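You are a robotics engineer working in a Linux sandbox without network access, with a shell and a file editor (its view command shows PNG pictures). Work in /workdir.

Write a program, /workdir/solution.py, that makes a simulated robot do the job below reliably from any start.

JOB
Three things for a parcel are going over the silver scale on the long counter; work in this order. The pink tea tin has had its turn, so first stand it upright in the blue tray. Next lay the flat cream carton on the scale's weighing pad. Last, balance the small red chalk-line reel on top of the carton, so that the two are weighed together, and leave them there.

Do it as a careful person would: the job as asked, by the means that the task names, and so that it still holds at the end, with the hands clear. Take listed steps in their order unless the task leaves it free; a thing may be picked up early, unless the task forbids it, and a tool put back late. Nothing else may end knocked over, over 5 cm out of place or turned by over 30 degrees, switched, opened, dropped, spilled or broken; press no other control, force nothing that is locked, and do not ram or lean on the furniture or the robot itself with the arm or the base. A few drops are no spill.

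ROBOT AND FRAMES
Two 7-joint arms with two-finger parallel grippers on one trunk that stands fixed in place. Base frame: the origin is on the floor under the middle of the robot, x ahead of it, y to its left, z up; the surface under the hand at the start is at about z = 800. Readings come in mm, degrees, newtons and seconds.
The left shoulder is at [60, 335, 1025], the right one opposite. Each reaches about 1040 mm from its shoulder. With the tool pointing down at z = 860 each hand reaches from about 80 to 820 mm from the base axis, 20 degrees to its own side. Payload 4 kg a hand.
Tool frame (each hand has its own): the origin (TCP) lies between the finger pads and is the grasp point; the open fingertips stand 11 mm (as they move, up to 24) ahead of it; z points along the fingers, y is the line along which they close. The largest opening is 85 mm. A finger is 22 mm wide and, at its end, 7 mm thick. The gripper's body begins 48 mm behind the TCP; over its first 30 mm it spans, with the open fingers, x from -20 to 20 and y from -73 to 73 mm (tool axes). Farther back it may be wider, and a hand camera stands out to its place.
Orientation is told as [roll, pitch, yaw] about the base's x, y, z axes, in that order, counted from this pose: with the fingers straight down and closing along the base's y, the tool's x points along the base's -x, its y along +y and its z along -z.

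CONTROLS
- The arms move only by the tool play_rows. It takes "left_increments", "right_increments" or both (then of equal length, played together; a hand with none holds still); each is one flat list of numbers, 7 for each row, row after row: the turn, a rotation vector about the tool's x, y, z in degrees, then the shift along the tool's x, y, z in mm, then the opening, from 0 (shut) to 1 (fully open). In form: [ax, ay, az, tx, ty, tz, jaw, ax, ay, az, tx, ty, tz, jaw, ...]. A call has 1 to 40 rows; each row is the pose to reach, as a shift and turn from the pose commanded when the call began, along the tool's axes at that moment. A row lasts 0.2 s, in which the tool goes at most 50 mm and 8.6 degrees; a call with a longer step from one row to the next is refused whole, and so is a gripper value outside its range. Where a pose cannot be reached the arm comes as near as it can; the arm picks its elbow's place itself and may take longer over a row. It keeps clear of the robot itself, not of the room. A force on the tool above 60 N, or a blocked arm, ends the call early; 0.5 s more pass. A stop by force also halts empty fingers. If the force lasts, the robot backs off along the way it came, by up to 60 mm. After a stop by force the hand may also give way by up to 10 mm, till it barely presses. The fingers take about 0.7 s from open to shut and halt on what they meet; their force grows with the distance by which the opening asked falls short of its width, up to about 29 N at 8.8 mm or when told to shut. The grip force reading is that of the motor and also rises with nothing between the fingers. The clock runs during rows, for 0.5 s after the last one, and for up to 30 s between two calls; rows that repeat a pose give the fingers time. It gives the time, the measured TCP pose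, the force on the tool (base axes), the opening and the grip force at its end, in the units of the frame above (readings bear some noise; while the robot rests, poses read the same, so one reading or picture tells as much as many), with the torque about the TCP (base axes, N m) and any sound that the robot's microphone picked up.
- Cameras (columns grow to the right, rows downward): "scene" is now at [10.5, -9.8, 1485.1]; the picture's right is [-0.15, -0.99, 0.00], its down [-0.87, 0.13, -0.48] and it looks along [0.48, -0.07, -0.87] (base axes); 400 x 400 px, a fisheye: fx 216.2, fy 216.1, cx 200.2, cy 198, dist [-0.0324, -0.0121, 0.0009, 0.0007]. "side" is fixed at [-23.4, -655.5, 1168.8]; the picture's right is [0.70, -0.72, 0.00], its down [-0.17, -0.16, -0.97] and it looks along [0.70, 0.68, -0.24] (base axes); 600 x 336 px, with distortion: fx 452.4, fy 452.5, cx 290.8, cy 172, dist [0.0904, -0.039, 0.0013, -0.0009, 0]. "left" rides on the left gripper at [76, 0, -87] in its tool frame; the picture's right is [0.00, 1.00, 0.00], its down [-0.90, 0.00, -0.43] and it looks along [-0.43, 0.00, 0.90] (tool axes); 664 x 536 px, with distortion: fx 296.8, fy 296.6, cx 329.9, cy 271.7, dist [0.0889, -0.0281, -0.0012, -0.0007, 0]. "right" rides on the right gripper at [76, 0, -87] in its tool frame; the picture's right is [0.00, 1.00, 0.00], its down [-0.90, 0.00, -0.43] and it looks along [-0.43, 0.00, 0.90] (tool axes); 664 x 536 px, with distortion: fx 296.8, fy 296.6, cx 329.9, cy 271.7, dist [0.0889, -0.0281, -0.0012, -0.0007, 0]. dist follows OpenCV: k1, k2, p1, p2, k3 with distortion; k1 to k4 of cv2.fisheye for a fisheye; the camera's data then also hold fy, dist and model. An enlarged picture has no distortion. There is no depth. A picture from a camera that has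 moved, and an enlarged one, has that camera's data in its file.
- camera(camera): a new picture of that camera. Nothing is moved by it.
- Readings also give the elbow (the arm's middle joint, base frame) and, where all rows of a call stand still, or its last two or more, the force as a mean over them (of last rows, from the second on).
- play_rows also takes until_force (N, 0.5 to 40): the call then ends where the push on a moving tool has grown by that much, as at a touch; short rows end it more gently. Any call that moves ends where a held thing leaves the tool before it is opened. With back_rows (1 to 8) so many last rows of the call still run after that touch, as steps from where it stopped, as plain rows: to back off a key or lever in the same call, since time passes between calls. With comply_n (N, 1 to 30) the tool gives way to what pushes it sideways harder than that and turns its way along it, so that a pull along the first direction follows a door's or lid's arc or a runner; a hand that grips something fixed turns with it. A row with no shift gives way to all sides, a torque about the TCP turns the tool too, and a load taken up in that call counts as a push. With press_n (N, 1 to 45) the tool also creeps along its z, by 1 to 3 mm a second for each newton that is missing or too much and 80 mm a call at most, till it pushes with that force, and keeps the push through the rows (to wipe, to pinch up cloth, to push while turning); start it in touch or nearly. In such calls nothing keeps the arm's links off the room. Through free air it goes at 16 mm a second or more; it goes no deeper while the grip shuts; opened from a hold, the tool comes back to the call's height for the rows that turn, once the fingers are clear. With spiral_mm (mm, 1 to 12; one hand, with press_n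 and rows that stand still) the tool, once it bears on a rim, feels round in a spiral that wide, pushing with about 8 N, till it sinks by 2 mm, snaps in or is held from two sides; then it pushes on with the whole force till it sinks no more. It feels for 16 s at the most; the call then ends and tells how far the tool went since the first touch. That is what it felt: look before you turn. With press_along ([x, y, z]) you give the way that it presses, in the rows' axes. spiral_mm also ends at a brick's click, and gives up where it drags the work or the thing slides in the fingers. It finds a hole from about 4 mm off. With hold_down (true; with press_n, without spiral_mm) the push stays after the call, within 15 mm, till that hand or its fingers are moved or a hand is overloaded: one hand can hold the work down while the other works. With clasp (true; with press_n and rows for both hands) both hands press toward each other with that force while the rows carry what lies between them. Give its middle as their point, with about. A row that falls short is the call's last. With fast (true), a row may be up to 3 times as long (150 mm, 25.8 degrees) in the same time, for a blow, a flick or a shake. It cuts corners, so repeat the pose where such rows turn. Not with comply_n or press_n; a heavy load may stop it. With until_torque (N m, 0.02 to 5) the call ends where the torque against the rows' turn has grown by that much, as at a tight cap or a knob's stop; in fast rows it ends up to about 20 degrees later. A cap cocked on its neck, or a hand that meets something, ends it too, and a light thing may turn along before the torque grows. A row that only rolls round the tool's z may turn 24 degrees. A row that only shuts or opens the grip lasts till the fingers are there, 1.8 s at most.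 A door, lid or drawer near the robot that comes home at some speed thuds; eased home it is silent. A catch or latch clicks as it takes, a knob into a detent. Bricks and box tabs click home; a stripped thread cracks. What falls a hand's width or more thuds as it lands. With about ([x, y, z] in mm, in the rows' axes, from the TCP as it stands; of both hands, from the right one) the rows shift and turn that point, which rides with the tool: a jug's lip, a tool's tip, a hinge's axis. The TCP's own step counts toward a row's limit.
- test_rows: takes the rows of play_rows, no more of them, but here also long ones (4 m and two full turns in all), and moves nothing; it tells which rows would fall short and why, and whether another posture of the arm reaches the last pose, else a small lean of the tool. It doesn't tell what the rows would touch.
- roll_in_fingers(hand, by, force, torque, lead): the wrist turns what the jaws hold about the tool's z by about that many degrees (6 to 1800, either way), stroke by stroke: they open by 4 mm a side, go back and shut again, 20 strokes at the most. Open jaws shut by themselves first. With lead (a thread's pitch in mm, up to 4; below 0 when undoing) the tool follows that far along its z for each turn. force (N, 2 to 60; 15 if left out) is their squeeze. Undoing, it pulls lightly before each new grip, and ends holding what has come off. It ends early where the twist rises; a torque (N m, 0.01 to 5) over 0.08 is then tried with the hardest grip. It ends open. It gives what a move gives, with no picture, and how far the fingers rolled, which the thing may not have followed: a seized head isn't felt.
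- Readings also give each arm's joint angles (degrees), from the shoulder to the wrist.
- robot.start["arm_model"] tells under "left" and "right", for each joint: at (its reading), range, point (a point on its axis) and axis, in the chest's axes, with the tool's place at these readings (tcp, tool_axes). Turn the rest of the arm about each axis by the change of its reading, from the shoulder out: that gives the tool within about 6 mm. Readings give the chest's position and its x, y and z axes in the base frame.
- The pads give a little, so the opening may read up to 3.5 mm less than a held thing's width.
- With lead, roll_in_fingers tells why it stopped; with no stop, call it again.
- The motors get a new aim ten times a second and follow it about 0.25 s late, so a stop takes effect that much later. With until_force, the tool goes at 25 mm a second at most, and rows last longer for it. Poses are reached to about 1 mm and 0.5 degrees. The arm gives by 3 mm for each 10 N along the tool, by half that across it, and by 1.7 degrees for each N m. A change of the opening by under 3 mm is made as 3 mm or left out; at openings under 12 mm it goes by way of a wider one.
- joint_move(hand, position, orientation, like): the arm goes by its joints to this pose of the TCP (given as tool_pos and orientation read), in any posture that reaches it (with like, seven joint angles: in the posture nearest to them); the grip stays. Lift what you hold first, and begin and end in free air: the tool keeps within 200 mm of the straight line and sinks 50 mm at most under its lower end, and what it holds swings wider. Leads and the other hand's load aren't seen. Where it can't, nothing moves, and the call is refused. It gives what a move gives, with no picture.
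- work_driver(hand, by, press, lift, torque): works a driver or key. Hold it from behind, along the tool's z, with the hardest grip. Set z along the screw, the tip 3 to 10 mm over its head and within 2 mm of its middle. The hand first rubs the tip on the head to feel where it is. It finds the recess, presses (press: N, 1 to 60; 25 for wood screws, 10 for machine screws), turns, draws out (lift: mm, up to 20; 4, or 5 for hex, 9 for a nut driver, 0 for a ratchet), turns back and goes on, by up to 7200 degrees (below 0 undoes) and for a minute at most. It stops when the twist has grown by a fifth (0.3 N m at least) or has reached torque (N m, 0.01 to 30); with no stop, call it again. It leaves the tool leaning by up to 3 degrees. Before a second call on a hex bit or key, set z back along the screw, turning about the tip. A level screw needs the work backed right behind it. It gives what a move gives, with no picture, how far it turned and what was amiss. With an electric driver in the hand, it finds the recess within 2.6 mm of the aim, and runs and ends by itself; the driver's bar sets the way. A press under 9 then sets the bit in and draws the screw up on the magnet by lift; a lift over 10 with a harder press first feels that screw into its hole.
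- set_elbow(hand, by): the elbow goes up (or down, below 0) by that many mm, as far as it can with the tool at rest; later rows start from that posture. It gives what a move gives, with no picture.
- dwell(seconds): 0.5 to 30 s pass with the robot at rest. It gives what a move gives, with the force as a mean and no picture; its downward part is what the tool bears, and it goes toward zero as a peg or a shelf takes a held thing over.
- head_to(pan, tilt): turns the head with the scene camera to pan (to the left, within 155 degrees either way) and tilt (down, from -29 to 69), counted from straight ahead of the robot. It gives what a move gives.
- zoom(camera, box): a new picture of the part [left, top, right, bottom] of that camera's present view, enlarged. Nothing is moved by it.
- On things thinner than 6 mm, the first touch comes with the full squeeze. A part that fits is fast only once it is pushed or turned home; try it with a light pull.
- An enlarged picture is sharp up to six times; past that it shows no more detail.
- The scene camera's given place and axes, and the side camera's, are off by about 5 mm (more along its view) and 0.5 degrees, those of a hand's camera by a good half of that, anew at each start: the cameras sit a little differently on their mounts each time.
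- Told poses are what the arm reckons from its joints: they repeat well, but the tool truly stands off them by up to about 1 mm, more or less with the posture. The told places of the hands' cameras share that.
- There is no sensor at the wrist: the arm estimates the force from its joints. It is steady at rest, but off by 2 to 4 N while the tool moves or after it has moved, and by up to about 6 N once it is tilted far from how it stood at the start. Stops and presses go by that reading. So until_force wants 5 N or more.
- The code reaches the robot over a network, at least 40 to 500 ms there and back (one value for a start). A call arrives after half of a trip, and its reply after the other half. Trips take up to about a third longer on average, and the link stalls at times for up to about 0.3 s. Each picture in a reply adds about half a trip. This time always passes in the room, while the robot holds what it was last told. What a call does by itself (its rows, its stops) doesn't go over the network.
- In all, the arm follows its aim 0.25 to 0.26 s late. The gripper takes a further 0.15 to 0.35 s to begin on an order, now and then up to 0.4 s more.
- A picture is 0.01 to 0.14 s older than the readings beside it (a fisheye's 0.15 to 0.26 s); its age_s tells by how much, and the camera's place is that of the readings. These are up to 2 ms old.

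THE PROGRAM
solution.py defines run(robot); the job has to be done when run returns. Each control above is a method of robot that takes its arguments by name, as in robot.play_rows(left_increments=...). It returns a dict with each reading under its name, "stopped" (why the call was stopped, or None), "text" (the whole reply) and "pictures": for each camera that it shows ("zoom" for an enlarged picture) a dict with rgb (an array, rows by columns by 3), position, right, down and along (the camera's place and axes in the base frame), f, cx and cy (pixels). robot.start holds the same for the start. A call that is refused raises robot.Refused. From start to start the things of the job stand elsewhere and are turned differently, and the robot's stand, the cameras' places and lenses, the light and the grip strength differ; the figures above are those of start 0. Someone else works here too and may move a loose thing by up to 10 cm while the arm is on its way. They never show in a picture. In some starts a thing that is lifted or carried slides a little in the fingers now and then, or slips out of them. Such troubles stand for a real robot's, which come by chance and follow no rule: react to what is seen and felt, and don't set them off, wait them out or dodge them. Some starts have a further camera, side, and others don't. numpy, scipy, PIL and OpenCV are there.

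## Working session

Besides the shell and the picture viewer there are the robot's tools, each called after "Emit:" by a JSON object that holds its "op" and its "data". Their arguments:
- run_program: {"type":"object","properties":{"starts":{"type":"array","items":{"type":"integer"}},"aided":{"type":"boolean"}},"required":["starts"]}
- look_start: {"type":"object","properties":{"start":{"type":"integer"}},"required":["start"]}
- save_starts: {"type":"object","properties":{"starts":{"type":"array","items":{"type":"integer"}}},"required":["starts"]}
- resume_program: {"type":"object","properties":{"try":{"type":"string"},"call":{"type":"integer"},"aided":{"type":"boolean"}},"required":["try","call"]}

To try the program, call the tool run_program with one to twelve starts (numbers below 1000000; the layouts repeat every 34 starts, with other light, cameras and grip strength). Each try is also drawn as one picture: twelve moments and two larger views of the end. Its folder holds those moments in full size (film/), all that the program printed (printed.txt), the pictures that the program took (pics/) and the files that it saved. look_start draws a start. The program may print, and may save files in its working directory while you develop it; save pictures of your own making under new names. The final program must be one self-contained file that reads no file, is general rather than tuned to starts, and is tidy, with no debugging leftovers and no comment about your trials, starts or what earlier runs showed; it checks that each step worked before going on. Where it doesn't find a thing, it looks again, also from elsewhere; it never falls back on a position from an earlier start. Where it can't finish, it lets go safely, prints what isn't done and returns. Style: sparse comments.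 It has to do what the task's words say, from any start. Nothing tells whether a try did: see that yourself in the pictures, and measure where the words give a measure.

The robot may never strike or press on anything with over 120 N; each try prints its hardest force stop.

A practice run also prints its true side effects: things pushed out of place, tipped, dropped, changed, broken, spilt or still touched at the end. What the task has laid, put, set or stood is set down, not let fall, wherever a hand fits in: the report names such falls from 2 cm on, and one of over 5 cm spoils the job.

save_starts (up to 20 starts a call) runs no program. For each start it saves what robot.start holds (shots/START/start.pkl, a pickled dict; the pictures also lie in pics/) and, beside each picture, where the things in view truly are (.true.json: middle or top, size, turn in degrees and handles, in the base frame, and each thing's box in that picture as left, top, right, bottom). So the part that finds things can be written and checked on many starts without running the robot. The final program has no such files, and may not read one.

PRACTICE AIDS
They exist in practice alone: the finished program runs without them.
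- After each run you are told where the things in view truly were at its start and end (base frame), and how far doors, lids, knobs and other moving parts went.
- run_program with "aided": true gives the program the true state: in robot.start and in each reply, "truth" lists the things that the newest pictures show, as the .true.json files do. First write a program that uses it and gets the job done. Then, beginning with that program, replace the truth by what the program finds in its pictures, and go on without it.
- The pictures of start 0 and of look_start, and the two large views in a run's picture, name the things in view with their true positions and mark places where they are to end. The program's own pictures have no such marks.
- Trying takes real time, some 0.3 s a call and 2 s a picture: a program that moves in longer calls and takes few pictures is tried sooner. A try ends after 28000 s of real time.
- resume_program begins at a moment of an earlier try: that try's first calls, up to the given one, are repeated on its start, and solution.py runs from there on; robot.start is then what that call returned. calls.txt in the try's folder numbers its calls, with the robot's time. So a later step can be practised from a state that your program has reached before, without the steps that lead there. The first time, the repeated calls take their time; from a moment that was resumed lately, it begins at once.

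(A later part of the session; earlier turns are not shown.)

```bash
        """Goes to a pose with the elbow up and the joints away from their limits."""
        try:
            reply = self.robot.joint_move(hand=self.side, position=[float(v) for v in pose[:3]],
                                          orientation=[0.0, float(pose[4]), float(pose[3])], like=ELBOW_UP)
            self.readings.update(reply)
            self.aimed_yaw = pose[3]
        except self.robot.Refused:
            self.move(pose[:3], *pose[3:])

    def look(self):
        picture = self.robot.camera(camera=self.side)["pictures"][self.side]
        return View(picture, self.tool, self.width, self.camera_error)

    def calibrate(self):
        """Corrects the camera's told place by where it sees the open fingers."""
        view = self.look()
        view.clear = view.framed
        position, axes = self.tool
        seen = fit(view, Sighting(finger_pads(self.width), position, axes), (np.eye(3), []), (8, 6, 4, 2, 1.5))
        error = self.camera_error + (position - seen.centre) @ axes
        if seen.support < 0.4 or np.linalg.norm(error) > 14:
            return False
        self.camera_error = error
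        return True


# ---------------------------------------------------------------- the job

@dataclass
class Grasp:
    yaw: float
    lean: float
    width: float
    margin: float
    along: float
    put_yaw: float

    def position(self, seen):
        """The TCP that has the fingertips just above the thing's underside."""
        fingers = attitude(self.yaw, self.lean)[:, 2]
        tip = seen.centre + self.along * seen.axes[:, 0] + 7 * at_height(fingers, 0)
        tip[2] += 2.5 + 6 * abs(np.sin(np.radians(self.lean))) - seen.thing.size[2] / 2
        return tip - fingertip(self.width) * fingers


class Job:
    def __init__(self, robot):
        readings = dict(robot.start)
        self.arm = Arm(robot, "right", readings)
        self.watcher = Arm(robot, "left", readings)
        self.last_seen = {}

    def note(self, seen):
        if seen is not None:
            self.last_seen[seen.thing.name] = seen
        return seen

    def prepare(self):
        arm = self.arm
        self.visit(self.watcher, VIEWPOINTS["left"][0])
        arm.take_posture(VIEWPOINTS["right"][0])
        arm.set_jaws(FULL_OPENING)
        for pose in VIEWPOINTS["right"][1:3]:
            if arm.calibrate():
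                break
            self.visit(arm, pose)

    def visit(self, arm, pose):
        try:
            arm.move_near(pose[:3], *pose[3:])
        except Setback:
            pass    # a picture from short of the viewpoint serves as well

    def search(self, arm, kinds):
        """Looks from where the hand is, then from each viewpoint in turn."""
        for pose in [None] + VIEWPOINTS[arm.side]:
            if pose is not None:
                arm.rise()
                self.visit(arm, pose)
            view = arm.look()
            seen = self.note(detect(view, kinds))
            if seen is not None:
                return view, seen
        raise Setback(f"the {kinds[0].name} is nowhere to be seen")

    def look_down_on(self, point, height=TRAVEL):
        arm = self.arm
        arm.rise()
        yaw = arm.yaw if arm.can_turn_to(point, arm.yaw) else -90.0
        target = at_height(point, height)
        lean = max((0.0, 15.0, -15.0), key=lambda a: min(arm.slack(target, yaw, a), 30))
        arm.move_near(target, yaw, lean)
        return arm.look()

    def inspect(self, kinds):
        """Finds a small thing and measures it from right above."""
        seen = self.last_seen.get(kinds[0].name)
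        for _ in range(4):
            if seen is None:
                _, seen = self.search(self.arm, kinds)
            view = self.look_down_on(seen.centre)
            aim, seen = seen, self.note(measure(view, kinds) or detect(view, kinds))
            if seen is not None and seen.quality >= 0.65 and apart(seen.centre, aim.centre) < 50:
                return view, seen
        raise Setback(f"the {kinds[0].name} cannot be made out")

    # The tin

    def find_tray(self, yaw):
        """The tray and a free spot in it, seen from above by the watching hand."""
        _, tray = self.search(self.watcher, [TRAY])
        self.visit(self.watcher, (410, np.clip(tray.centre[1] + 30, 280, 520), 1140, 10, 0))
        view, tray = self.search(self.watcher, [TRAY])
        spot, room = free_spot(view, tray, yaw)
        if room < 5:
            raise Setback("the tray shows no room for the tin")
        return tray, spot

    def see_lid(self, expected):
        view = self.arm.look()
        lid = best_of([fit(view, expected, UPRIGHT)], 0.7) or detect(view, [LID], 0.7)
        if lid is None:
            raise Setback("the tin is not where it stood")
        return self.note(fit(view, lid, UPRIGHT, (4, 3)))

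    def tin_grasp(self, lid):
        yaw = -90 + wrap(lid.yaw, 90)
        return lid.centre + (TIN_GRIP_HEIGHT - LID_ABOVE_FOOT) * UP - TIN_GRIP_SHORT * ahead(yaw), yaw

    def take_tin(self, lid):
        arm = self.arm
        arm.set_jaws(FULL_OPENING)
        grasp, yaw = self.tin_grasp(lid)
        arm.rise(grasp[2] + 110)
        arm.move(grasp - 100 * ahead(yaw) + 110 * UP, yaw, TIN_LEAN)
        lid = self.see_lid(lid)
        for _ in range(6):
            grasp, yaw = self.tin_grasp(lid)
            arm.move(grasp - TIN_STANDOFF * ahead(yaw), yaw, TIN_LEAN, step=20)
            before, lid = lid, self.see_lid(lid)
            if np.linalg.norm(lid.centre - before.centre) < 2 and not lid.moved_from(before):
                break
        else:
            raise Setback("the tin does not stand still")
        grasp, yaw = self.tin_grasp(lid)
        if arm.move(grasp, yaw, TIN_LEAN, step=5, touch=10):
            raise Setback("the fingers met something beside the tin")
        between = in_hand(arm.look(), [lid])
        if between is None or apart(between.centre, lid.centre) > 8:
            raise Setback("the tin is not between the fingers")
        arm.grip(TIN_WIDTH, 12)
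        return between

    def held_lid(self, expected):
        """The lid as it now sits in the hand: a tin that slides comes to hang by its lid, tilted."""
        view = self.arm.look()
        position, axes = view.tool
        hanging = Sighting(LID, position + axes @ (21, 0, 8), axes @ turn("y", 90))
        lid = in_hand(view, [expected, hanging])
        if lid is None:
            raise Setback("the tin is not seen in the hand")
        return lid

    def carry_tin(self, lid, foot, yaw):
        """Brings the tin's foot to this point, as upright as the wrist can hold it."""
        arm = self.arm
        lean = min(86.0, arm.lean + np.degrees(np.arcsin(lid.axes[:, 2] @ ahead(arm.yaw))))
        before = arm.tool
        turned = lid.carried(before, (np.zeros(3), attitude(yaw, lean)))
        position = foot - (turned.centre - LID_ABOVE_FOOT * turned.axes[:, 2])
        position[2] += TIN_WIDTH / 2 * np.sin(np.radians(turned.tilt))
        arm.move(position, yaw, lean, step=20)
        return self.held_lid(lid.carried(before, arm.tool))

    def stand_tin_in_tray(self):
        arm = self.arm
        _, lid = self.search(arm, [LID])
        self.find_tray(lid.yaw)
        lid = self.take_tin(lid)
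        clear = TRAY_RIM + 40   # room for the tin to sag in the fingers on its way over the rim
        lid = self.carry_tin(lid, at_height(lid.centre, clear), arm.yaw)
        waiting, waiting_yaw = at_height(lid.centre, clear), arm.yaw
        for _ in range(3):
            tray, spot = self.find_tray(waiting_yaw)
            yaw = next((waiting_yaw + by for by in (0, -10, 10, -20, 20, -30, -40)
                        if arm.slack(spot + 120 * UP, waiting_yaw + by, 86) > 35), None)
            if yaw is None:
                raise Setback("the tray is out of reach")
            lid = self.carry_tin(lid, at_height(spot, clear), yaw)
            now = best_of([fit(self.watcher.look(), tray)], 0.3)
            if now is not None and apart(now.centre, tray.centre) < 8 and abs(wrap(now.yaw - tray.yaw)) < 5:
                break
            lid = self.carry_tin(lid, waiting, waiting_yaw)
        else:
            raise Setback("the tray does not stay in its place")
        lid = self.carry_tin(lid, spot + 35 * UP, yaw)
        lid = self.carry_tin(lid, spot + 22 * UP, yaw)
        if not arm.lower_to_touch(45):
            raise Setback("the tin found no floor")
        arm.release()
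        self.back_off()
        lid = self.see_lid(Sighting(LID, spot + LID_ABOVE_FOOT * UP, turn("z", yaw)))
        standing = fit(arm.look(), lid, FREE, (5, 3, 2))
        arm.rise(TRAVEL + 40)
        inside = np.abs(tray.local(lid.centre)[:2]) < np.array(TRAY.size[:2]) / 2 - TIN_WIDTH / 2
        if standing.tilt > 5 or abs(lid.centre[2] - LID_ABOVE_FOOT - TRAY_FLOOR) > 7 or not inside.all():
            raise Setback("the tin does not stand upright on the tray's floor")
        self.visit(self.watcher, PARKED)
        arm.move(VIEWPOINTS["right"][2][:3], -90, 15)
        arm.take_posture(VIEWPOINTS["right"][0])

    def back_off(self):
        self.arm.move(self.arm.position - TIN_STANDOFF * ahead(self.arm.yaw), step=12)

    # The carton and the reel

    def find_pad(self):
        """The scale and the middle of its pad."""
        for height in (TRAVEL + 50, TRAVEL + 90, TRAVEL + 20):
            _, scale = self.search(self.arm, [SCALE])
            view = self.look_down_on(scale.centre, height)
            scale = self.note(detect(view, [SCALE]))
            pad = scale and pad_of(view, scale)
            if pad is not None:
                return scale, pad
        raise Setback("the scale's pad cannot be made out")

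    def plan_grasp(self, view, seen, goal, goal_yaw):
        """The grasp with the most room about it that the arm reaches both here and at the goal."""
        arm, size = self.arm, seen.thing.size
        around = cv2.dilate(view.silhouette(seen.points).astype(np.uint8), np.ones((9, 9), np.uint8)) == 0
        clutter = view.match(not_wood if seen.underside < PAD - 4 else cream_or_red) * around
        tin = self.last_seen[LID.name].centre
        shifts = (0.0, 25.0, -25.0) if size[0] > 100 else (0.0,)
        options = []
        for quarters, along, margin in product(range(-5, 3), shifts, (8.0, 5.0)):
            yaw, width = wrap(seen.yaw, 180) + 90 * quarters, size[1 - quarters % 2]
            if width + 2 * margin > FULL_OPENING or not arm.can_turn_to(seen.centre, yaw):
                continue
            axes, middle = turn("z", yaw), at_height(seen.centre + along * seen.axes[:, 0], seen.underside + 12)
            side = (width / 2 + margin + 5) * axes[:, 1]
            crowding = 8 * sum(view.share(clutter, grid(middle + way * side, axes, (12, 6), 2)) for way in (1, -1))
            crowding += 1.5 * view.share(clutter, grid(middle + 80 * ahead(yaw), axes, (24, 45), 4))
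            crowding += 1.0 * view.share(clutter, grid(middle, axes, (20, 75), 4))
            for lean, put_quarters in product((0.0, 8.0, -8.0, 16.0, -16.0, 24.0, -24.0), range(-4, 2)):
                grasp = Grasp(yaw, lean, width, margin, along, wrap(goal_yaw, 180) + 90 * put_quarters)
                slack = min(arm.slack(grasp.position(seen) + 60 * UP, yaw, lean),
                            arm.slack(goal + 70 * UP, grasp.put_yaw, lean))
                camera = goal + attitude(grasp.put_yaw, lean) @ (76, 0, -100)
                if slack < 10 or not arm.can_turn_to(goal, grasp.put_yaw) or apart(camera, tin) < 85:
                    continue
                cost = crowding + abs(lean) / 20 + abs(along) / 30 + (8 - margin) / 10 + max(0, 35 - slack) / 15
                cost += 0.4 * (quarters % 2) + 0.7 * ((quarters + put_quarters) % 2) + abs(grasp.put_yaw - yaw) / 400
                options.append((cost, grasp))
        if not options:
            raise Setback(f"the {seen.thing.name} lies out of reach")
        return min(options, key=lambda option: option[0])[1]

    def close_in(self, seen, grasp):
        """Goes down in stages with a look at each. Returns the thing between the fingers, or None if it moved."""
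        arm = self.arm
        height = np.ptp(seen.points[:, 2])
        freedom = LEVEL if seen.tilt < 1 else UPRIGHT
        arm.set_jaws(grasp.width + 2 * grasp.margin)
        arm.move_near(at_height(grasp.position(seen), TRAVEL), grasp.yaw, grasp.lean)
        for above in (height + 40, height + 5, 0):
            target = grasp.position(seen) + above * UP
            if arm.move(target, grasp.yaw, grasp.lean, *((20, None) if above > height + 5 else (4, 8))):
                if arm.position[2] - grasp.position(seen)[2] > seen.thing.size[2] - 12:
                    return None
                arm.move(arm.position + 2 * UP)
            now = best_of([fit(arm.look(), seen, freedom)], 0.45)
            if now is None or now.moved_from(seen):
                return None
            if above:
                grasp.yaw += wrap(now.yaw - seen.yaw)
                seen = self.note(now)
        return now

    def pick_up(self, kinds, squeeze, goal, goal_yaw):
        for _ in range(6):
            view, seen = self.inspect(kinds)
            grasp = self.plan_grasp(view, seen, goal, goal_yaw)
            between = self.close_in(seen, grasp)
            if between is not None:
                self.arm.grip(grasp.width, squeeze)
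                return between, grasp
        raise Setback(f"the {kinds[0].name} keeps getting away from the fingers")

    def carry(self, held, position, yaw):
        """Moves the hand and looks at how the held thing sits afterwards."""
        arm = self.arm
        before = arm.tool
        arm.move(position, yaw, step=20)
        view = arm.look()
        held = in_hand(view, [held.carried(before, arm.tool)])
        if held is None:
            raise Setback("it is not seen in the hand")
        return view, self.note(held)

    def put_on(self, held, grasp, base, goal):
        """Carries the held thing low to a goal on the sighted base, and sets it down by touch."""
        arm = self.arm
        level = goal[2] + 25

        def lift():
            return (level - held.points[:, 2].min()) * UP

        _, held = self.carry(held, arm.position + lift(), grasp.yaw)
        yaw = grasp.put_yaw
        for _ in range(4):
            offset = turn("z", yaw - arm.yaw) @ (held.centre - arm.position)
            view, held = self.carry(held, at_height(goal - offset, arm.position[2]) + lift(), yaw)
            view.clear &= ~view.silhouette(held.points)
            now = fit(view, base, LEVEL, (10, 6, 4, 3))
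            if now.support < 0.5 or now.visible < 0.15 or apart(now.centre, base.centre) > 10:
                raise Setback(f"the {base.thing.name} is no longer where it was")
            if apart(held.centre, goal) < 4:
                break
        if not arm.lower_to_touch(45):
            raise Setback(f"the {held.thing.name} found nothing to rest on")
        arm.release()
        arm.rise()

    def on_pad(self, carton, pad):
        return abs(carton.underside - PAD) < 6 and carton.tilt < 6 and apart(carton.centre, pad) < 20

    def lay_carton_on_pad(self):
        scale, pad = self.find_pad()
        held, grasp = self.pick_up([CARTON], 5, pad, scale.yaw + 90)
        self.put_on(held, grasp, scale, pad)
        _, carton = self.inspect([CARTON])
        if not self.on_pad(carton, pad):
            raise Setback("the carton does not lie flat on the pad")

    def balance_reel_on_carton(self):
        _, pad = self.find_pad()
        _, carton = self.inspect([LOADED_CARTON])
        if not self.on_pad(carton, pad):
            self.persist(self.lay_carton_on_pad)
            _, carton = self.inspect([LOADED_CARTON])
        top = at_height(carton.centre, CARTON_TOP)
        held, grasp = self.pick_up(REEL_ANY_WAY_UP, 10, top, carton.yaw)
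        self.put_on(held, grasp, replace(carton, thing=CARTON), top)
        _, reel = self.inspect(REEL_ANY_WAY_UP)
        _, carton = self.inspect([LOADED_CARTON])
        if not self.on_pad(carton, pad) or apart(reel.centre, carton.centre) > 12 or reel.underside < PAD + 9:
            raise Setback("the reel does not rest on the carton")

    # Recovery

    def let_go(self):
        """Sets down whatever is still held, and draws the hand clear."""
        arm = self.arm
        try:
            if arm.holding:
                arm.lower_to_touch(arm.position[2] - COUNTER - 15)
        except Setback:
            pass
        if arm.held_width is not None:
            arm.held_width, width = None, arm.held_width
            arm.set_jaws(width + 16)
        try:
            if arm.lean > 45 and arm.position[2] < TRAVEL + 20:
                self.back_off()
            arm.rise(TRAVEL + 40)
        except Setback:
            pass

    def persist(self, step, tries=5):
        for _ in range(tries):
            try:
                return step()
            except Setback as setback:
                reason = setback
                print(f"{step.__name__.replace('_', ' ')}: {reason}")
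                self.let_go()
        raise Unfinished(reason)


def run(robot):
    job = Job(robot)
    steps = [job.prepare, job.stand_tin_in_tray, job.lay_carton_on_pad, job.balance_reel_on_carton]
    try:
        while steps:
            job.persist(steps[0])
            steps.pop(0)
        job.visit(job.arm, (420, -200, 1070, -90, 0))
        print("Done: the tin stands in the tray, and the reel rests on the carton on the scale's pad.")
    except (Unfinished, robot.Refused) as reason:
        job.let_go()
        print(f"Stopped ({reason}). Not done: " + ", ".join(s.__name__.replace("_", " ") for s in steps))
E
cat > src/hook.py <<'E'


# ======== development hook
import pickle as _pickle, sys as _sys, traceback as _tb
_LOG = []; _SHOTS = []; _T = {}
def _log(*a): _LOG.append(' '.join(str(x) for x in a))
def _stack(): return '<'.join(f.name for f in _tb.extract_stack()[:-2][::-1][:4] if not f.name.startswith('_'))
_look = Arm.look
def _look2(self):
    rep = self.robot.camera(camera=self.side); pic = rep['pictures'][self.side]
    for t in rep.get('truth') or []:
        o = _T.get(t['name'])
        if o and t['name'] in ('tea tin','parts tray','small carton','chalk line reel','parts scale') and np.linalg.norm(np.array(o['centre'])-t['centre']) > 2.5: _log('      truth', t['name'], t['centre'], t['yaw'], t['tilt'])
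        _T[t['name']] = t
    p = dict(pic); p['rgb'] = cv2.imencode('.png', pic['rgb'])[1]
    _SHOTS.append(dict(tag=_stack(), cam=self.side, pic=p, truth=dict(_T), pose=self.tool, width=self.width, err=self.camera_error.copy()))
    _log('  look', len(_SHOTS)-1, self.side, _stack())
    return View(pic, self.tool, self.width, self.camera_error)
Arm.look = _look2
_play = Arm.play
def _play2(self, rows, **o):
    st = _play(self, rows, **o); r = self.readings; s = self.side
    _log('%.1f' % r['clock'], s, self.position, round(self.yaw), round(self.lean), 'w', self.width, r[s+'_grasp_force'], 'F', r[s+'_ft_force'], [round(x) for x in r[s+'_joint angles']], (st or '')[:70], _stack())
    return st
Arm.play = _play2
def _show(s): return 'None' if s is None else '%s%s %s yaw %.1f tilt %.1f sup %.2f vis %.2f fill %.2f' % (s.thing.name, '' if s.thing.name != 'reel' else s.thing.size, s.centre.round(1), s.yaw, s.tilt, s.support, s.visible, s.fill)
def _wrapf(name):
    f = globals()[name]
    def g(*a, **k):
        r = f(*a, **k)
        if name != 'fit' or _tb.extract_stack()[-2].name not in ('resting', '<genexpr>'): _log('    ', name, _show(r) if r is None or isinstance(r, Sighting) else r)
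        return r
    globals()[name] = g
for _n in ('fit', 'detect', 'measure', 'in_hand', 'pad_of', 'free_spot'): _wrapf(_n)
_plan = Job.plan_grasp
def _plan2(self, *a):
    g = _plan(self, *a); _log('    ', g); return g
Job.plan_grasp = _plan2
_print = print
def print(*a): _log('#####', *a); _print(*a)
_run = run
def run(robot):
    try: _run(robot)
    finally:
        open('log.txt', 'w').write('\n'.join(_LOG)+'\n'); _pickle.dump(_SHOTS, open('shots.pkl', 'wb'))
E
cat > ev.py <<'E'
from ds import *; from mont import mont
import sys,time
sys.path.insert(0,'src')
from main import *
NAMES={'tea tin':'lid','tray':'parts tray','scale':'parts scale','carton':'small carton','reel':'chalk line reel'}
def tpose(th,T):
    t=T[NAMES[th.name]]; c=np.array(t['centre']); yaw=t['yaw']
    if th.name=='scale': c[2]=818-th.size[2]/2; yaw+=90
    return c,yaw
def mkview(s,err=None): 
    v=View(s['pic'],s['pose'],s['width'],s.get('err',np.zeros(3)) if err is None else err); v.rgb=cv2.undistort(s['pic']['rgb'],v.lens,np.array(s['pic']['dist'],float)); return v
def draw(v,sg,im,col=(0,255,0)):
    for part in sg.thing.parts:
        for p in outline(v,part,sg.centre,sg.axes)[1]: cv2.circle(im,(int(round(p[0])),int(round(p[1]))),1,col,-1)
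def bgr(v): return np.ascontiguousarray(v.rgb[...,::-1])
def show(s): return 'None' if s is None else '%s%s %s yaw %.1f tilt %.1f sup %.2f vis %.2f fill %.2f q %.2f' % (s.thing.name, '' if s.thing.name != 'reel' else s.thing.size, s.centre.round(1), s.yaw, s.tilt, s.support, s.visible, s.fill,s.quality)
E
cat > t2.py <<'E'
from ev import *
cal=pickle.load(open('cal2.pkl','rb'))
for d in sorted(cal):
    S=load(d); s=S[1]; v=mkview(s); v.clear=v.framed; p,A=v.tool
    g=fit(v,Sighting(finger_pads(s['width']),p,A),(np.eye(3),[]),(8,6,4,2,1.5)); e=(p-g.centre)@A
    out=[]
    for s in S:
        if s['tag'] in('tin_pre',):
            v=mkview(s,e); c,yaw=tpose(LID,s['truth']); f=fit(v,Sighting(LID,c+[5,-6,4],turn('z',yaw+3)),UPRIGHT); out.append(((f.centre-c).round(1),round(wrap(f.yaw-yaw,90),1),round(f.quality,2)))
        if s['tag'] in('tin_held',):
            v=mkview(s,e); c,yaw=tpose(LID,s['truth']); p,A=v.tool
            nominal=Sighting(LID,p+37*UP+14*A[:,2]*[1,1,0]/0.93,turn('z',np.degrees(np.arctan2(-A[0,1],A[1,1]))))
            f=in_hand(v,[nominal,Sighting(LID,p+A@(21,0,8),A@turn('y',90))]); out.append(None if f is None else ((f.centre-c).round(1),round(f.tilt-s['truth']['lid']['tilt'],1),round(f.quality,2)))
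            if d.endswith('15'): print('hang',(c-p)@A, (A@turn('y',90))[:,2])
    print(d[9:],e.round(1),cal[d][:3].round(1),round(g.support,2),*[' '.join(map(str,o)) if o else o for o in out[:3]],sep=' | ')
E
python3 t2.py
```

```text
start11 | [-0.6 -0.1  0.4] | [-1.7 -1.2  1.2] | 0.58 | [ 1.5  0.2 -0.1] -0.9 0.99 | [ 1.  -1.4 -0.1] 1.1 0.99 | [ 1.5 -1.2  0.3] 0.9 0.95
start13 | [ 1.2 -2.9 -1.2] | [ 0.1 -3.2 -0.6] | 0.56 | [-0.1  0.3  1.1] 0.4 0.95 | [ 0.4 -0.4  0.3] 1.1 1.0 | [ 0.5 -0.8  0.7] 1.0 0.93
hang [20.57704637  0.39309316 12.85187303] [-0.00390585  0.37296733  0.92783625]
hang [21.13804482 -1.03960265 13.57763925] [0.15252156 0.34745381 0.92520972]
hang [20.64976293  0.20217346 13.46909117] [0.23063085 0.29519402 0.92718385]
start15 | [-0.1  0.2 -6. ] | [ 1.2  0.5 -6. ] | 0.61 | [-0.6  0.5 -1.9] 0.7 0.98 | [-0.3 -0.3 -1.6] 0.7 1.0 | [-0.  -0.6 -1.1] 0.1 1.0
start18 | [-6.1  2.4 -0.4] | [-4.8  2.  -0.8] | 0.68 | [ 0.2  0.5 -1.9] 0.1 0.98 | [ 1.1 -1.4 -2.9] 1.7 0.92 | [-0.2 -2.2 -1.1] 0.5 0.98
start19 | [ 3.1 -1.3 -1.7] | [ 2.5 -1.8 -2.5] | 0.6 | [ 0.7  0.9 -1.3] -0.3 0.99 | [-0.4 -0.5 -0.3] 0.6 0.99 | [ 0.3  0.1 -0.3] 0.6 1.0
start2 | [-1.9 -0.2 -1.6] | [-2.3 -0.7 -1.7] | 0.56 | [-0.6  1.1 -0.9] -0.0 0.96 | [-0.3 -0.2 -0.6] 0.8 0.99 | [-1.1  0.9 -0.1] 0.6 0.96
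start22 | [-3.2  0.4  0.2] | [-4.6 -0.6  1.4] | 0.55 | [ 1.4 -0.2  0.6] 0.4 0.97 | [ 2.2 -2.   0.5] 0.9 0.89 | [ 1.7 -1.9  1.4] 0.2 1.0
start24 | [ 1.3  0.1 -4.4] | [ 2.2  0.1 -5.6] | 0.56 | [ 0.1  2.1 -2. ] -0.1 0.98 | [ 0.7  1.3 -3.3] 2.4 0.95 | [ 0.5  0.2 -2.3] 1.8 1.0
start4 | [-0.3  0.5 -1.6] | [-0.8 -0.9 -1.1] | 0.62 | [ 0.8  0.2 -0.1] 0.3 0.99 | [ 0.7 -1.  -0. ] 1.5 0.96 | [ 1.4 -1.1 -0.4] 0.6 0.95
start5 | [-3.6 -0.7  1.6] | [-2.7 -0.1  1.9] | 0.61 | [-0.9 -0.4 -0.7] 0.3 1.0 | [-1.  -1.3 -0.7] 0.5 0.97 | [-1.2 -1.3 -0.4] 0.5 1.0
start6 | [ 0.9 -1.3  0.2] | [ 0.1 -2.4  0.5] | 0.59 | [0.9 0.4 0.4] -0.3 0.99 | [ 0.4 -0.8  0.4] 0.5 0.98 | [ 0.5 -0.9 -0.2] 0.9 0.97
start9 | [-2.  -3.7  4.6] | [-0.7 -3.3  3.5] | 0.62 | [-1.2  1.8 -2.3] -0.1 0.99 | [-1.2  0.2 -2.2] 0.3 1.0 | [-0.8 -0.  -2.4] 0.5 1.0
```

```bash
cd /workdir && wc -l src/main.py && sed -n 1,420p src/main.py
```

```text
952 src/main.py
"""Tea tin into the tray, carton onto the scale's pad, chalk-line reel onto the carton.

The right arm does the work. The left one only lends its camera. Things are found
by their colour and measured by fitting their known shape to their outline.
Lengths are in mm, angles in degrees.
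"""
from dataclasses import dataclass, replace
from itertools import product

import cv2
import numpy as np
from scipy.optimize import least_squares
from scipy.spatial.transform import Rotation

COUNTER = 800.0
TRAY_FLOOR = COUNTER + 4
TRAY_RIM = COUNTER + 40
PAD = COUNTER + 18
CARTON_TOP = PAD + 18
TRAVEL = COUNTER + 165      # a hand pointing down clears everything from here up

PAD_FROM_MIDDLE = 18.0      # the pad's middle lies this far from the scale's, away from the display
TIN_WIDTH = 74.0
LID_ABOVE_FOOT = 107.0
TIN_GRIP_HEIGHT = 72.0      # the lid is loose, so the tin is taken from the side, just below it
TIN_GRIP_SHORT = 12.0       # short of the tin's axis, to keep the knuckles off it
TIN_LEAN = 72.0
TIN_STANDOFF = 70.0

FULL_OPENING = 85.0
UP = np.array([0.0, 0.0, 1.0])
TOOL_DOWN = np.diag([-1.0, 1.0, -1.0])
ELBOW_UP = [10, 12, -18, 78, 4, 92, 120]

# Hand poses (x, y, z, yaw, lean) to search from, low or near enough to stay clear of wall shelves.
VIEWPOINTS = {
    "right": [(410, -130, 1140, -20, 0), (500, -200, 1070, -20, -18), (430, 40, 1070, -90, 15),
              (420, -300, 1070, -110, 20), (580, -120, 1020, -170, 15), (450, 100, 1040, -90, -5)],
    "left": [(410, 320, 1140, 10, 0), (430, 440, 1100, 25, -10), (400, 220, 1140, 10, 10)],
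}
PARKED = (380, 500, 1130, 25, 0)


class Setback(Exception):
    """A try at a step went wrong; the step may be begun again."""


class Unfinished(Exception):
    """The job cannot go on."""


# ---------------------------------------------------------------- geometry

def turn(axis, degrees):
    return Rotation.from_euler(axis, degrees, degrees=True).as_matrix()


def wrap(degrees, period=360.0):
    return (degrees + period / 2) % period - period / 2


def attitude(yaw, lean):
    """Tool axes, turned by yaw, with the fingers raised by lean toward the camera's side."""
    return turn("z", yaw) @ turn("y", lean) @ TOOL_DOWN


def ahead(yaw):
    """The level direction in which leaning fingers point."""
    return -turn("z", yaw)[:, 0]


def at_height(point, z):
    return np.array([point[0], point[1], z])


def apart(a, b):
    return np.linalg.norm((a - b)[:2])


def fingertip(opening):
    """How far the fingertips stand ahead of the TCP; they swing on 57 mm links."""
    return np.sqrt(57.0 ** 2 - (opening / 2 - 5) ** 2) - 32


def corners(x, y, z):
    return np.array(list(product(x, y, z)), float)


def rounded_box(size, corner, bevel):
    half = np.array(size) / 2
    points = []
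    for rise, around in product(np.radians([0, 30, 60, 90]), np.radians([0, 22.5, 45, 67.5, 90])):
        radius = corner - bevel * (1 - np.cos(rise))
        points.append([half[0] - corner + radius * np.cos(around),
                       half[1] - corner + radius * np.sin(around),
                       half[2] - bevel * (1 - np.sin(rise))])
    return (corners((-1, 1), (-1, 1), (-1, 1))[:, None] * np.array(points)).reshape(-1, 3)


def grid(centre, axes, half, step):
    """Points in the plane of the first two axes; rows run along the first."""
    u, v = np.meshgrid(*(np.arange(-(h // step), h // step + 1) * step for h in half), indexing="ij")
    return centre + u[..., None] * axes[:, 0] + v[..., None] * axes[:, 1]


# ---------------------------------------------------------------- things

def pink(view):
    return np.minimum(view.red - 0.07, -0.13 - view.yellow) / 0.06


def red(view):
    return np.minimum((view.red - 0.24) / 0.15, (view.yellow + 0.22) / 0.05)


def blue(view):
    return np.minimum((-0.27 - view.yellow) / 0.1, (-0.04 - view.red) / 0.06)


def cream(view):
    return np.minimum((view.yellow - view.red - 0.075) / 0.06, (0.1 * view.yellow - 0.035 - view.red) / 0.025)


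def cream_or_red(view):
    return np.maximum(cream(view), red(view))


def silver(view):
    return np.minimum((-0.055 - view.yellow) / 0.04, -np.maximum(blue(view), red(view)))


def display_green(view):
    return np.minimum(-0.15 - view.red, view.yellow + 0.22) / 0.03


def not_wood(view):
    return np.maximum(np.abs(view.yellow - 0.02) - 0.11, np.abs(view.red - 0.03) - 0.085) / 0.03


def charcoal(view):
    grey = np.minimum((-0.09 - view.yellow) / 0.07, (0.1 - view.light) / 0.3)
    return np.maximum(grey, (-0.75 - view.light) / 0.3)


@dataclass
class Thing:
    """Convex parts about the thing's middle, and a colour that is positive on it."""
    name: str
    size: tuple
    parts: list
    colour: object
    levels: tuple = (COUNTER,)      # heights that its underside may rest at
    fill: float = 0.5               # least share of its silhouette that shows the colour

    def tipped(self, order):
        return replace(self, size=tuple(self.size[i] for i in order), parts=[p[:, order] for p in self.parts])


def block(name, size, corner, bevel, colour, levels, fill):
    return Thing(name, size, [rounded_box(size, corner, bevel)], colour, levels, fill)


def finger_pads(opening):
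    pad = rounded_box((22.8, 36.6, 7), 6, 0.3)[:, [0, 2, 1]] + (0, opening / 2 + 3.5, -8.4)
    pad[pad[:, 2] < -8.4, 2] = -26.7
    return Thing("fingers", (23, opening + 14, 37), [pad, pad * (1, -1, 1)], charcoal)


LID = block("tea tin", (76.4, 76.4, 20), 14, 2, pink,
            tuple(z + LID_ABOVE_FOOT - 10 for z in (PAD, COUNTER)), 0.7)
TRAY = block("tray", (260, 160, 40), 5, 1, blue, (COUNTER,), 0.4)
SCALE = block("scale", (220, 170, 8), 18, 1, silver, (PAD - 8,), 0.45)
CARTON = block("carton", (120, 60, 18), 1.5, 1.5, cream, (COUNTER, PAD), 0.6)
LOADED_CARTON = replace(CARTON, colour=cream_or_red, levels=(PAD,))
REEL = block("reel", (55, 40, 26), 9.5, 8, red, (COUNTER, PAD, CARTON_TOP), 0.5)
REEL_ANY_WAY_UP = [REEL, REEL.tipped([0, 2, 1]), REEL.tipped([1, 2, 0])]


@dataclass
class Sighting:
    thing: Thing
    centre: np.ndarray
    axes: np.ndarray
    support: float = 0.0    # share of the visible outline that lies on the colour's edge
    visible: float = 0.0
    fill: float = 0.0

    @property
    def yaw(self):
        return np.degrees(np.arctan2(self.axes[1, 0], self.axes[0, 0]))

    @property
    def tilt(self):
        return np.degrees(np.arccos(np.clip(self.axes[2, 2], -1, 1)))

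    @property
    def points(self):
        return np.vstack(self.thing.parts) @ self.axes.T + self.centre

    @property
    def underside(self):
        return self.centre[2] - self.thing.size[2] / 2

    @property
    def quality(self):
        return self.support * min(1.0, self.visible / 0.6) * min(1.0, self.fill / self.thing.fill) ** 3

    def local(self, point):
        return (point - self.centre) @ self.axes

    def moved_from(self, other):
        return apart(self.centre, other.centre) > 5 or abs(wrap(self.yaw - other.yaw, 90)) > 6

    def carried(self, before, after):
        """Where it is once the tool that holds it has gone from one pose to the other."""
        spin = after[1] @ before[1].T
        return replace(self, centre=after[0] + spin @ (self.centre - before[0]), axes=spin @ self.axes)


# ---------------------------------------------------------------- vision

LEVEL = (np.eye(3)[:2], [UP])
UPRIGHT = (np.eye(3), [UP])
FREE = (np.eye(3), np.eye(3))


class View:
    """An undistorted hand-camera picture, its colours counted from the counter's."""

    def __init__(self, picture, tool, opening, camera_error):
        self.tool = tool
        self.eye = np.array(picture["position"], float) + tool[1] @ camera_error
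        self.axes = np.array([picture["right"], picture["down"], picture["along"]], float)
        self.lens = np.array([[picture["f"], 0, picture["cx"]], [0, picture["fy"], picture["cy"]], [0, 0, 1]])
        dist = np.array(picture["dist"], float)
        rgb = cv2.GaussianBlur(cv2.undistort(picture["rgb"].astype(np.float32), self.lens, dist), (0, 0), 1.0)
        framed = cv2.undistort(np.ones(rgb.shape[:2], np.float32), self.lens, dist) > 0.99
        self.framed = cv2.erode(framed.astype(np.uint8), np.ones((5, 5), np.uint8), borderValue=0) > 0
        self.clear = self.framed & ~self.covered_by_gripper(opening)

        logs = np.log(rgb + 8)
        redness, yellowness = logs[..., 0] - logs[..., 1], logs[..., 1] - logs[..., 2]
        wood = self.clear & (rgb[..., 1] > 50) & (redness > 0) & (redness < 0.3)
        wood &= (yellowness > 0.14) & (yellowness < np.minimum(0.4, redness + 0.25))
        if wood.sum() < 500:
            wood = self.clear
        self.red = redness - np.median(redness[wood])
        self.yellow = yellowness - np.median(yellowness[wood])
        self.light = logs[..., 1] - np.median(logs[..., 1][wood])

    def covered_by_gripper(self, opening):
        gap, tip = opening / 2, fingertip(opening)
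        pad = corners((-13, 13), (gap - 2, gap + 10), (tip - 42, tip + 2))
        links = np.vstack([corners((-20, 20), (gap - 2, gap + 28), (tip - 58, tip - 38)),
                           corners((-20, 20), (8, 75), (-75, -70))])
        palm = corners((-22, 22), (-45, 45), (-75, -52))
        position, axes = self.tool
        parts = [palm, pad, links, pad * (1, -1, 1), links * (1, -1, 1)]
        return np.any([self.silhouette(part @ axes.T + position) for part in parts], axis=0)

    def silhouette(self, points):
        mask = np.zeros(self.framed.shape, np.uint8)
        cv2.fillConvexPoly(mask, cv2.convexHull(np.round(self.project(points)).astype(np.int32)), 1)
        return mask > 0

    def depth(self, points):
        return (points - self.eye) @ self.axes[2]

    def project(self, points):
        rays = (points - self.eye) @ self.axes.T @ self.lens.T
        return rays[..., :2] / np.maximum(rays[..., 2:], 1.0)

    def match(self, colour):
        """+1 where the colour is, -1 where it is not, 0 where the view is blocked."""
        return np.clip(colour(self), -1, 1) * self.clear

    def sample(self, image, pixels):
        pixels = np.clip(pixels, -10, 5000).astype(np.float32)
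        return cv2.remap(image.astype(np.float32), pixels[..., 0], pixels[..., 1], cv2.INTER_LINEAR)

    def share(self, image, points):
        """The share of these points at which the image is positive."""
        return (self.sample(image, self.project(points)) > 0).mean()


def candidates(view, thing, match, count=3):
    """Level poses at which a patch of the colour has about the thing's size."""
    size = np.array(thing.size[:2])
    step, margin = max(2.5, size.min() / 16), max(10.0, 0.15 * size.min())
    height = np.mean(thing.levels) + thing.size[2] / 2
    places = grid(np.array([570.0, 0.0, height]), np.eye(3), (400, 760), step)
    plan = view.sample(match, view.project(places))
    offsets = grid(np.zeros(3), np.eye(3), [np.hypot(*size) / 2 + margin] * 2, step)
    yaws = np.arange(0, 90 if size[0] == size[1] else 180, 7.5)
    scores = []
    for yaw in yaws:
        beyond = (np.abs(offsets @ turn("z", yaw))[..., :2] - size / 2).max(-1)
        inside, ring = beyond < 0, (beyond > 0) & (beyond < margin)
        kernel = (inside / inside.sum() - 0.7 * ring / ring.sum()).astype(np.float32)
        scores.append(cv2.filter2D(plan, -1, kernel, borderType=cv2.BORDER_CONSTANT))
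    best, which = np.max(scores, 0), np.argmax(scores, 0)
    for _ in range(count):
        cell = np.unravel_index(best.argmax(), best.shape)
        if best[cell] < 0.4:
            return
        yield Sighting(thing, places[cell], turn("z", yaws[which[cell]]))
        best[np.linalg.norm(places - places[cell], axis=-1) < 0.7 * size.min()] = -1


def outline(view, part, centre, axes, count=120):
    """Points along a part's silhouette, in its own frame, with their pixels and outward normals."""
    pixels = view.project(part @ axes.T + centre)
    start = cv2.convexHull(pixels.astype(np.float32), returnPoints=False).ravel()
    end = np.roll(start, -1)
    edges = pixels[end] - pixels[start]
    lengths = np.linalg.norm(edges, axis=1) + 1e-9
    ends = np.cumsum(lengths)
    marks = (np.arange(count) + 0.5) / count * ends[-1]
    edge = np.searchsorted(ends, marks)
    back = ((ends[edge] - marks) / lengths[edge])[:, None]
    points = part[start[edge]] * back + part[end[edge]] * (1 - back)
    at = view.project(points @ axes.T + centre)
    normals = edges[edge][:, ::-1] * (1, -1) / lengths[edge, None]
    normals *= np.sign(((at - at.mean(0)) * normals).sum(1))[:, None]
    return points, at, normals


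def edges_near(view, match, pose, reach):
    """The outline's points and normals, the pixels where the colour ends nearby, and which of those count."""
    lines = [outline(view, part, pose.centre, pose.axes) for part in pose.thing.parts]
    points, pixels, normals = (np.vstack(column) for column in zip(*lines))
    steps = np.arange(-int(reach) - 4, int(reach) + 4.5, 0.5)
    across = pixels[:, None] + steps[:, None] * normals[:, None]
    kernel = np.array([[1, 2, 3, 4, 5, 6, 6, 0, -6, -6, -5, -4, -3, -2, -1]], np.float32) / 54
    drop = cv2.filter2D(view.sample(match, across), -1, kernel, borderType=cv2.BORDER_REPLICATE)
    clear = cv2.erode(view.sample(view.clear, across), np.ones((1, 13), np.uint8)) > 0.99
    drop *= clear & (np.abs(steps) <= reach)
    best = (drop * (1 - 0.4 * (steps / reach) ** 2)).argmax(1)
    found = drop[np.arange(len(best)), best] > 0.35
    return points, normals, pixels + steps[best, None] * normals, found, clear[:, len(steps) // 2]


def fit(view, guess, freedom=LEVEL, reaches=(16, 10, 6, 4, 3)):
    """Shifts and turns a guess along the given axes till its outline lies on its colour's edge."""
    match = view.match(guess.thing.colour)
    shifts, turns = (np.array(axes, float).reshape(-1, 3) for axes in freedom)
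    pose = Sighting(guess.thing, guess.centre, guess.axes)
    zoom = view.lens[0, 0] / max(view.depth(pose.centre), 40.0)

    def changed(p):
        spin = Rotation.from_rotvec(p[len(shifts):] @ turns, degrees=True).as_matrix()
        return Sighting(pose.thing, pose.centre + p[:len(shifts)] @ shifts, spin @ pose.axes)

    def misses(trial, points, normals, pixels):
        return ((view.project(points @ trial.axes.T + trial.centre) - pixels) * normals).sum(1)

    for reach in reaches:
        if view.depth(pose.points).min() < 15:
            return pose
        *edges, found, _ = edges_near(view, match, pose, max(3.0, reach * zoom))
        if found.sum() < 20:
            return pose
        solved = least_squares(lambda p: np.concatenate([misses(changed(p), *edges)[found], 0.05 * p]),
                               np.zeros(len(shifts) + len(turns)), loss="cauchy",
                               f_scale=max(0.7, reach * zoom / 4), max_nfev=15)
        pose = changed(solved.x)
    *edges, found, visible = edges_near(view, match, pose, 3 + 3 * zoom)
    agreed = found & visible & (np.abs(misses(pose, *edges)) <= 1.2 + 1.2 * zoom)
    inside = match[view.silhouette(pose.points) & view.clear]
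    return replace(pose, support=agreed.sum() / max(visible.sum(), 1), visible=visible.mean(),
                   fill=(inside > 0).sum() / max(inside.size, 1))


def best_of(sightings, least):
    return max((s for s in sightings if s.quality >= least), key=lambda s: s.quality, default=None)


def resting(view, guess):
    """Fits of the guess at each height that the thing may rest at, along the same line of sight."""
    for level in guess.thing.levels:
        share = (level + guess.thing.size[2] / 2 - view.eye[2]) / (guess.centre[2] - view.eye[2])
        centre = view.eye + share * (guess.centre - view.eye)
        yield fit(view, Sighting(guess.thing, centre, turn("z", guess.yaw)))


def detect(view, kinds, least=0.5):
    """The best sighting of any of these shapes of one thing, or None."""
    match = view.match(kinds[0].colour)
    guesses = [guess for thing in kinds for guess in candidates(view, thing, match)]
    return best_of((s for guess in guesses for s in resting(view, guess)), least)


def measure(view, kinds):
    """From close by: the thing at rest on a level top, or else leaning on something."""
    level = detect(view, kinds, least=0.2)
    if level is None:
        return None
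    free = fit(view, level, FREE)
    lowest = free.points[:, 2].min()
    plausible = free.tilt < 40 and COUNTER - 6 < lowest < CARTON_TOP + 6
    if plausible and (free.quality > level.quality + 0.06 or free.tilt > 7 and free.quality >= level.quality):
        return best_of([free], 0.65)
    return best_of([level], 0.65)


def in_hand(view, guesses):
    """A held thing can slide in the fingers and pivot about the line along which they close."""
    freedom = (np.eye(3), [view.tool[1][:, 1]])
    return best_of((fit(view, guess, freedom, (12, 12, 8, 5, 3, 2)) for guess in guesses), 0.45)


def pad_of(view, scale):
    """The weighing pad's middle."""
    green = view.match(display_green)
    top = at_height(scale.centre, PAD)
    ends = [scale.axes[:, 0], -scale.axes[:, 0]]
    shares = [view.share(green, grid(top + 84 * end, scale.axes, (18, 50), 2)) for end in ends]
    if max(shares) < 0.08:
        return None
    return top - PAD_FROM_MIDDLE * ends[int(np.argmax(shares))]
```

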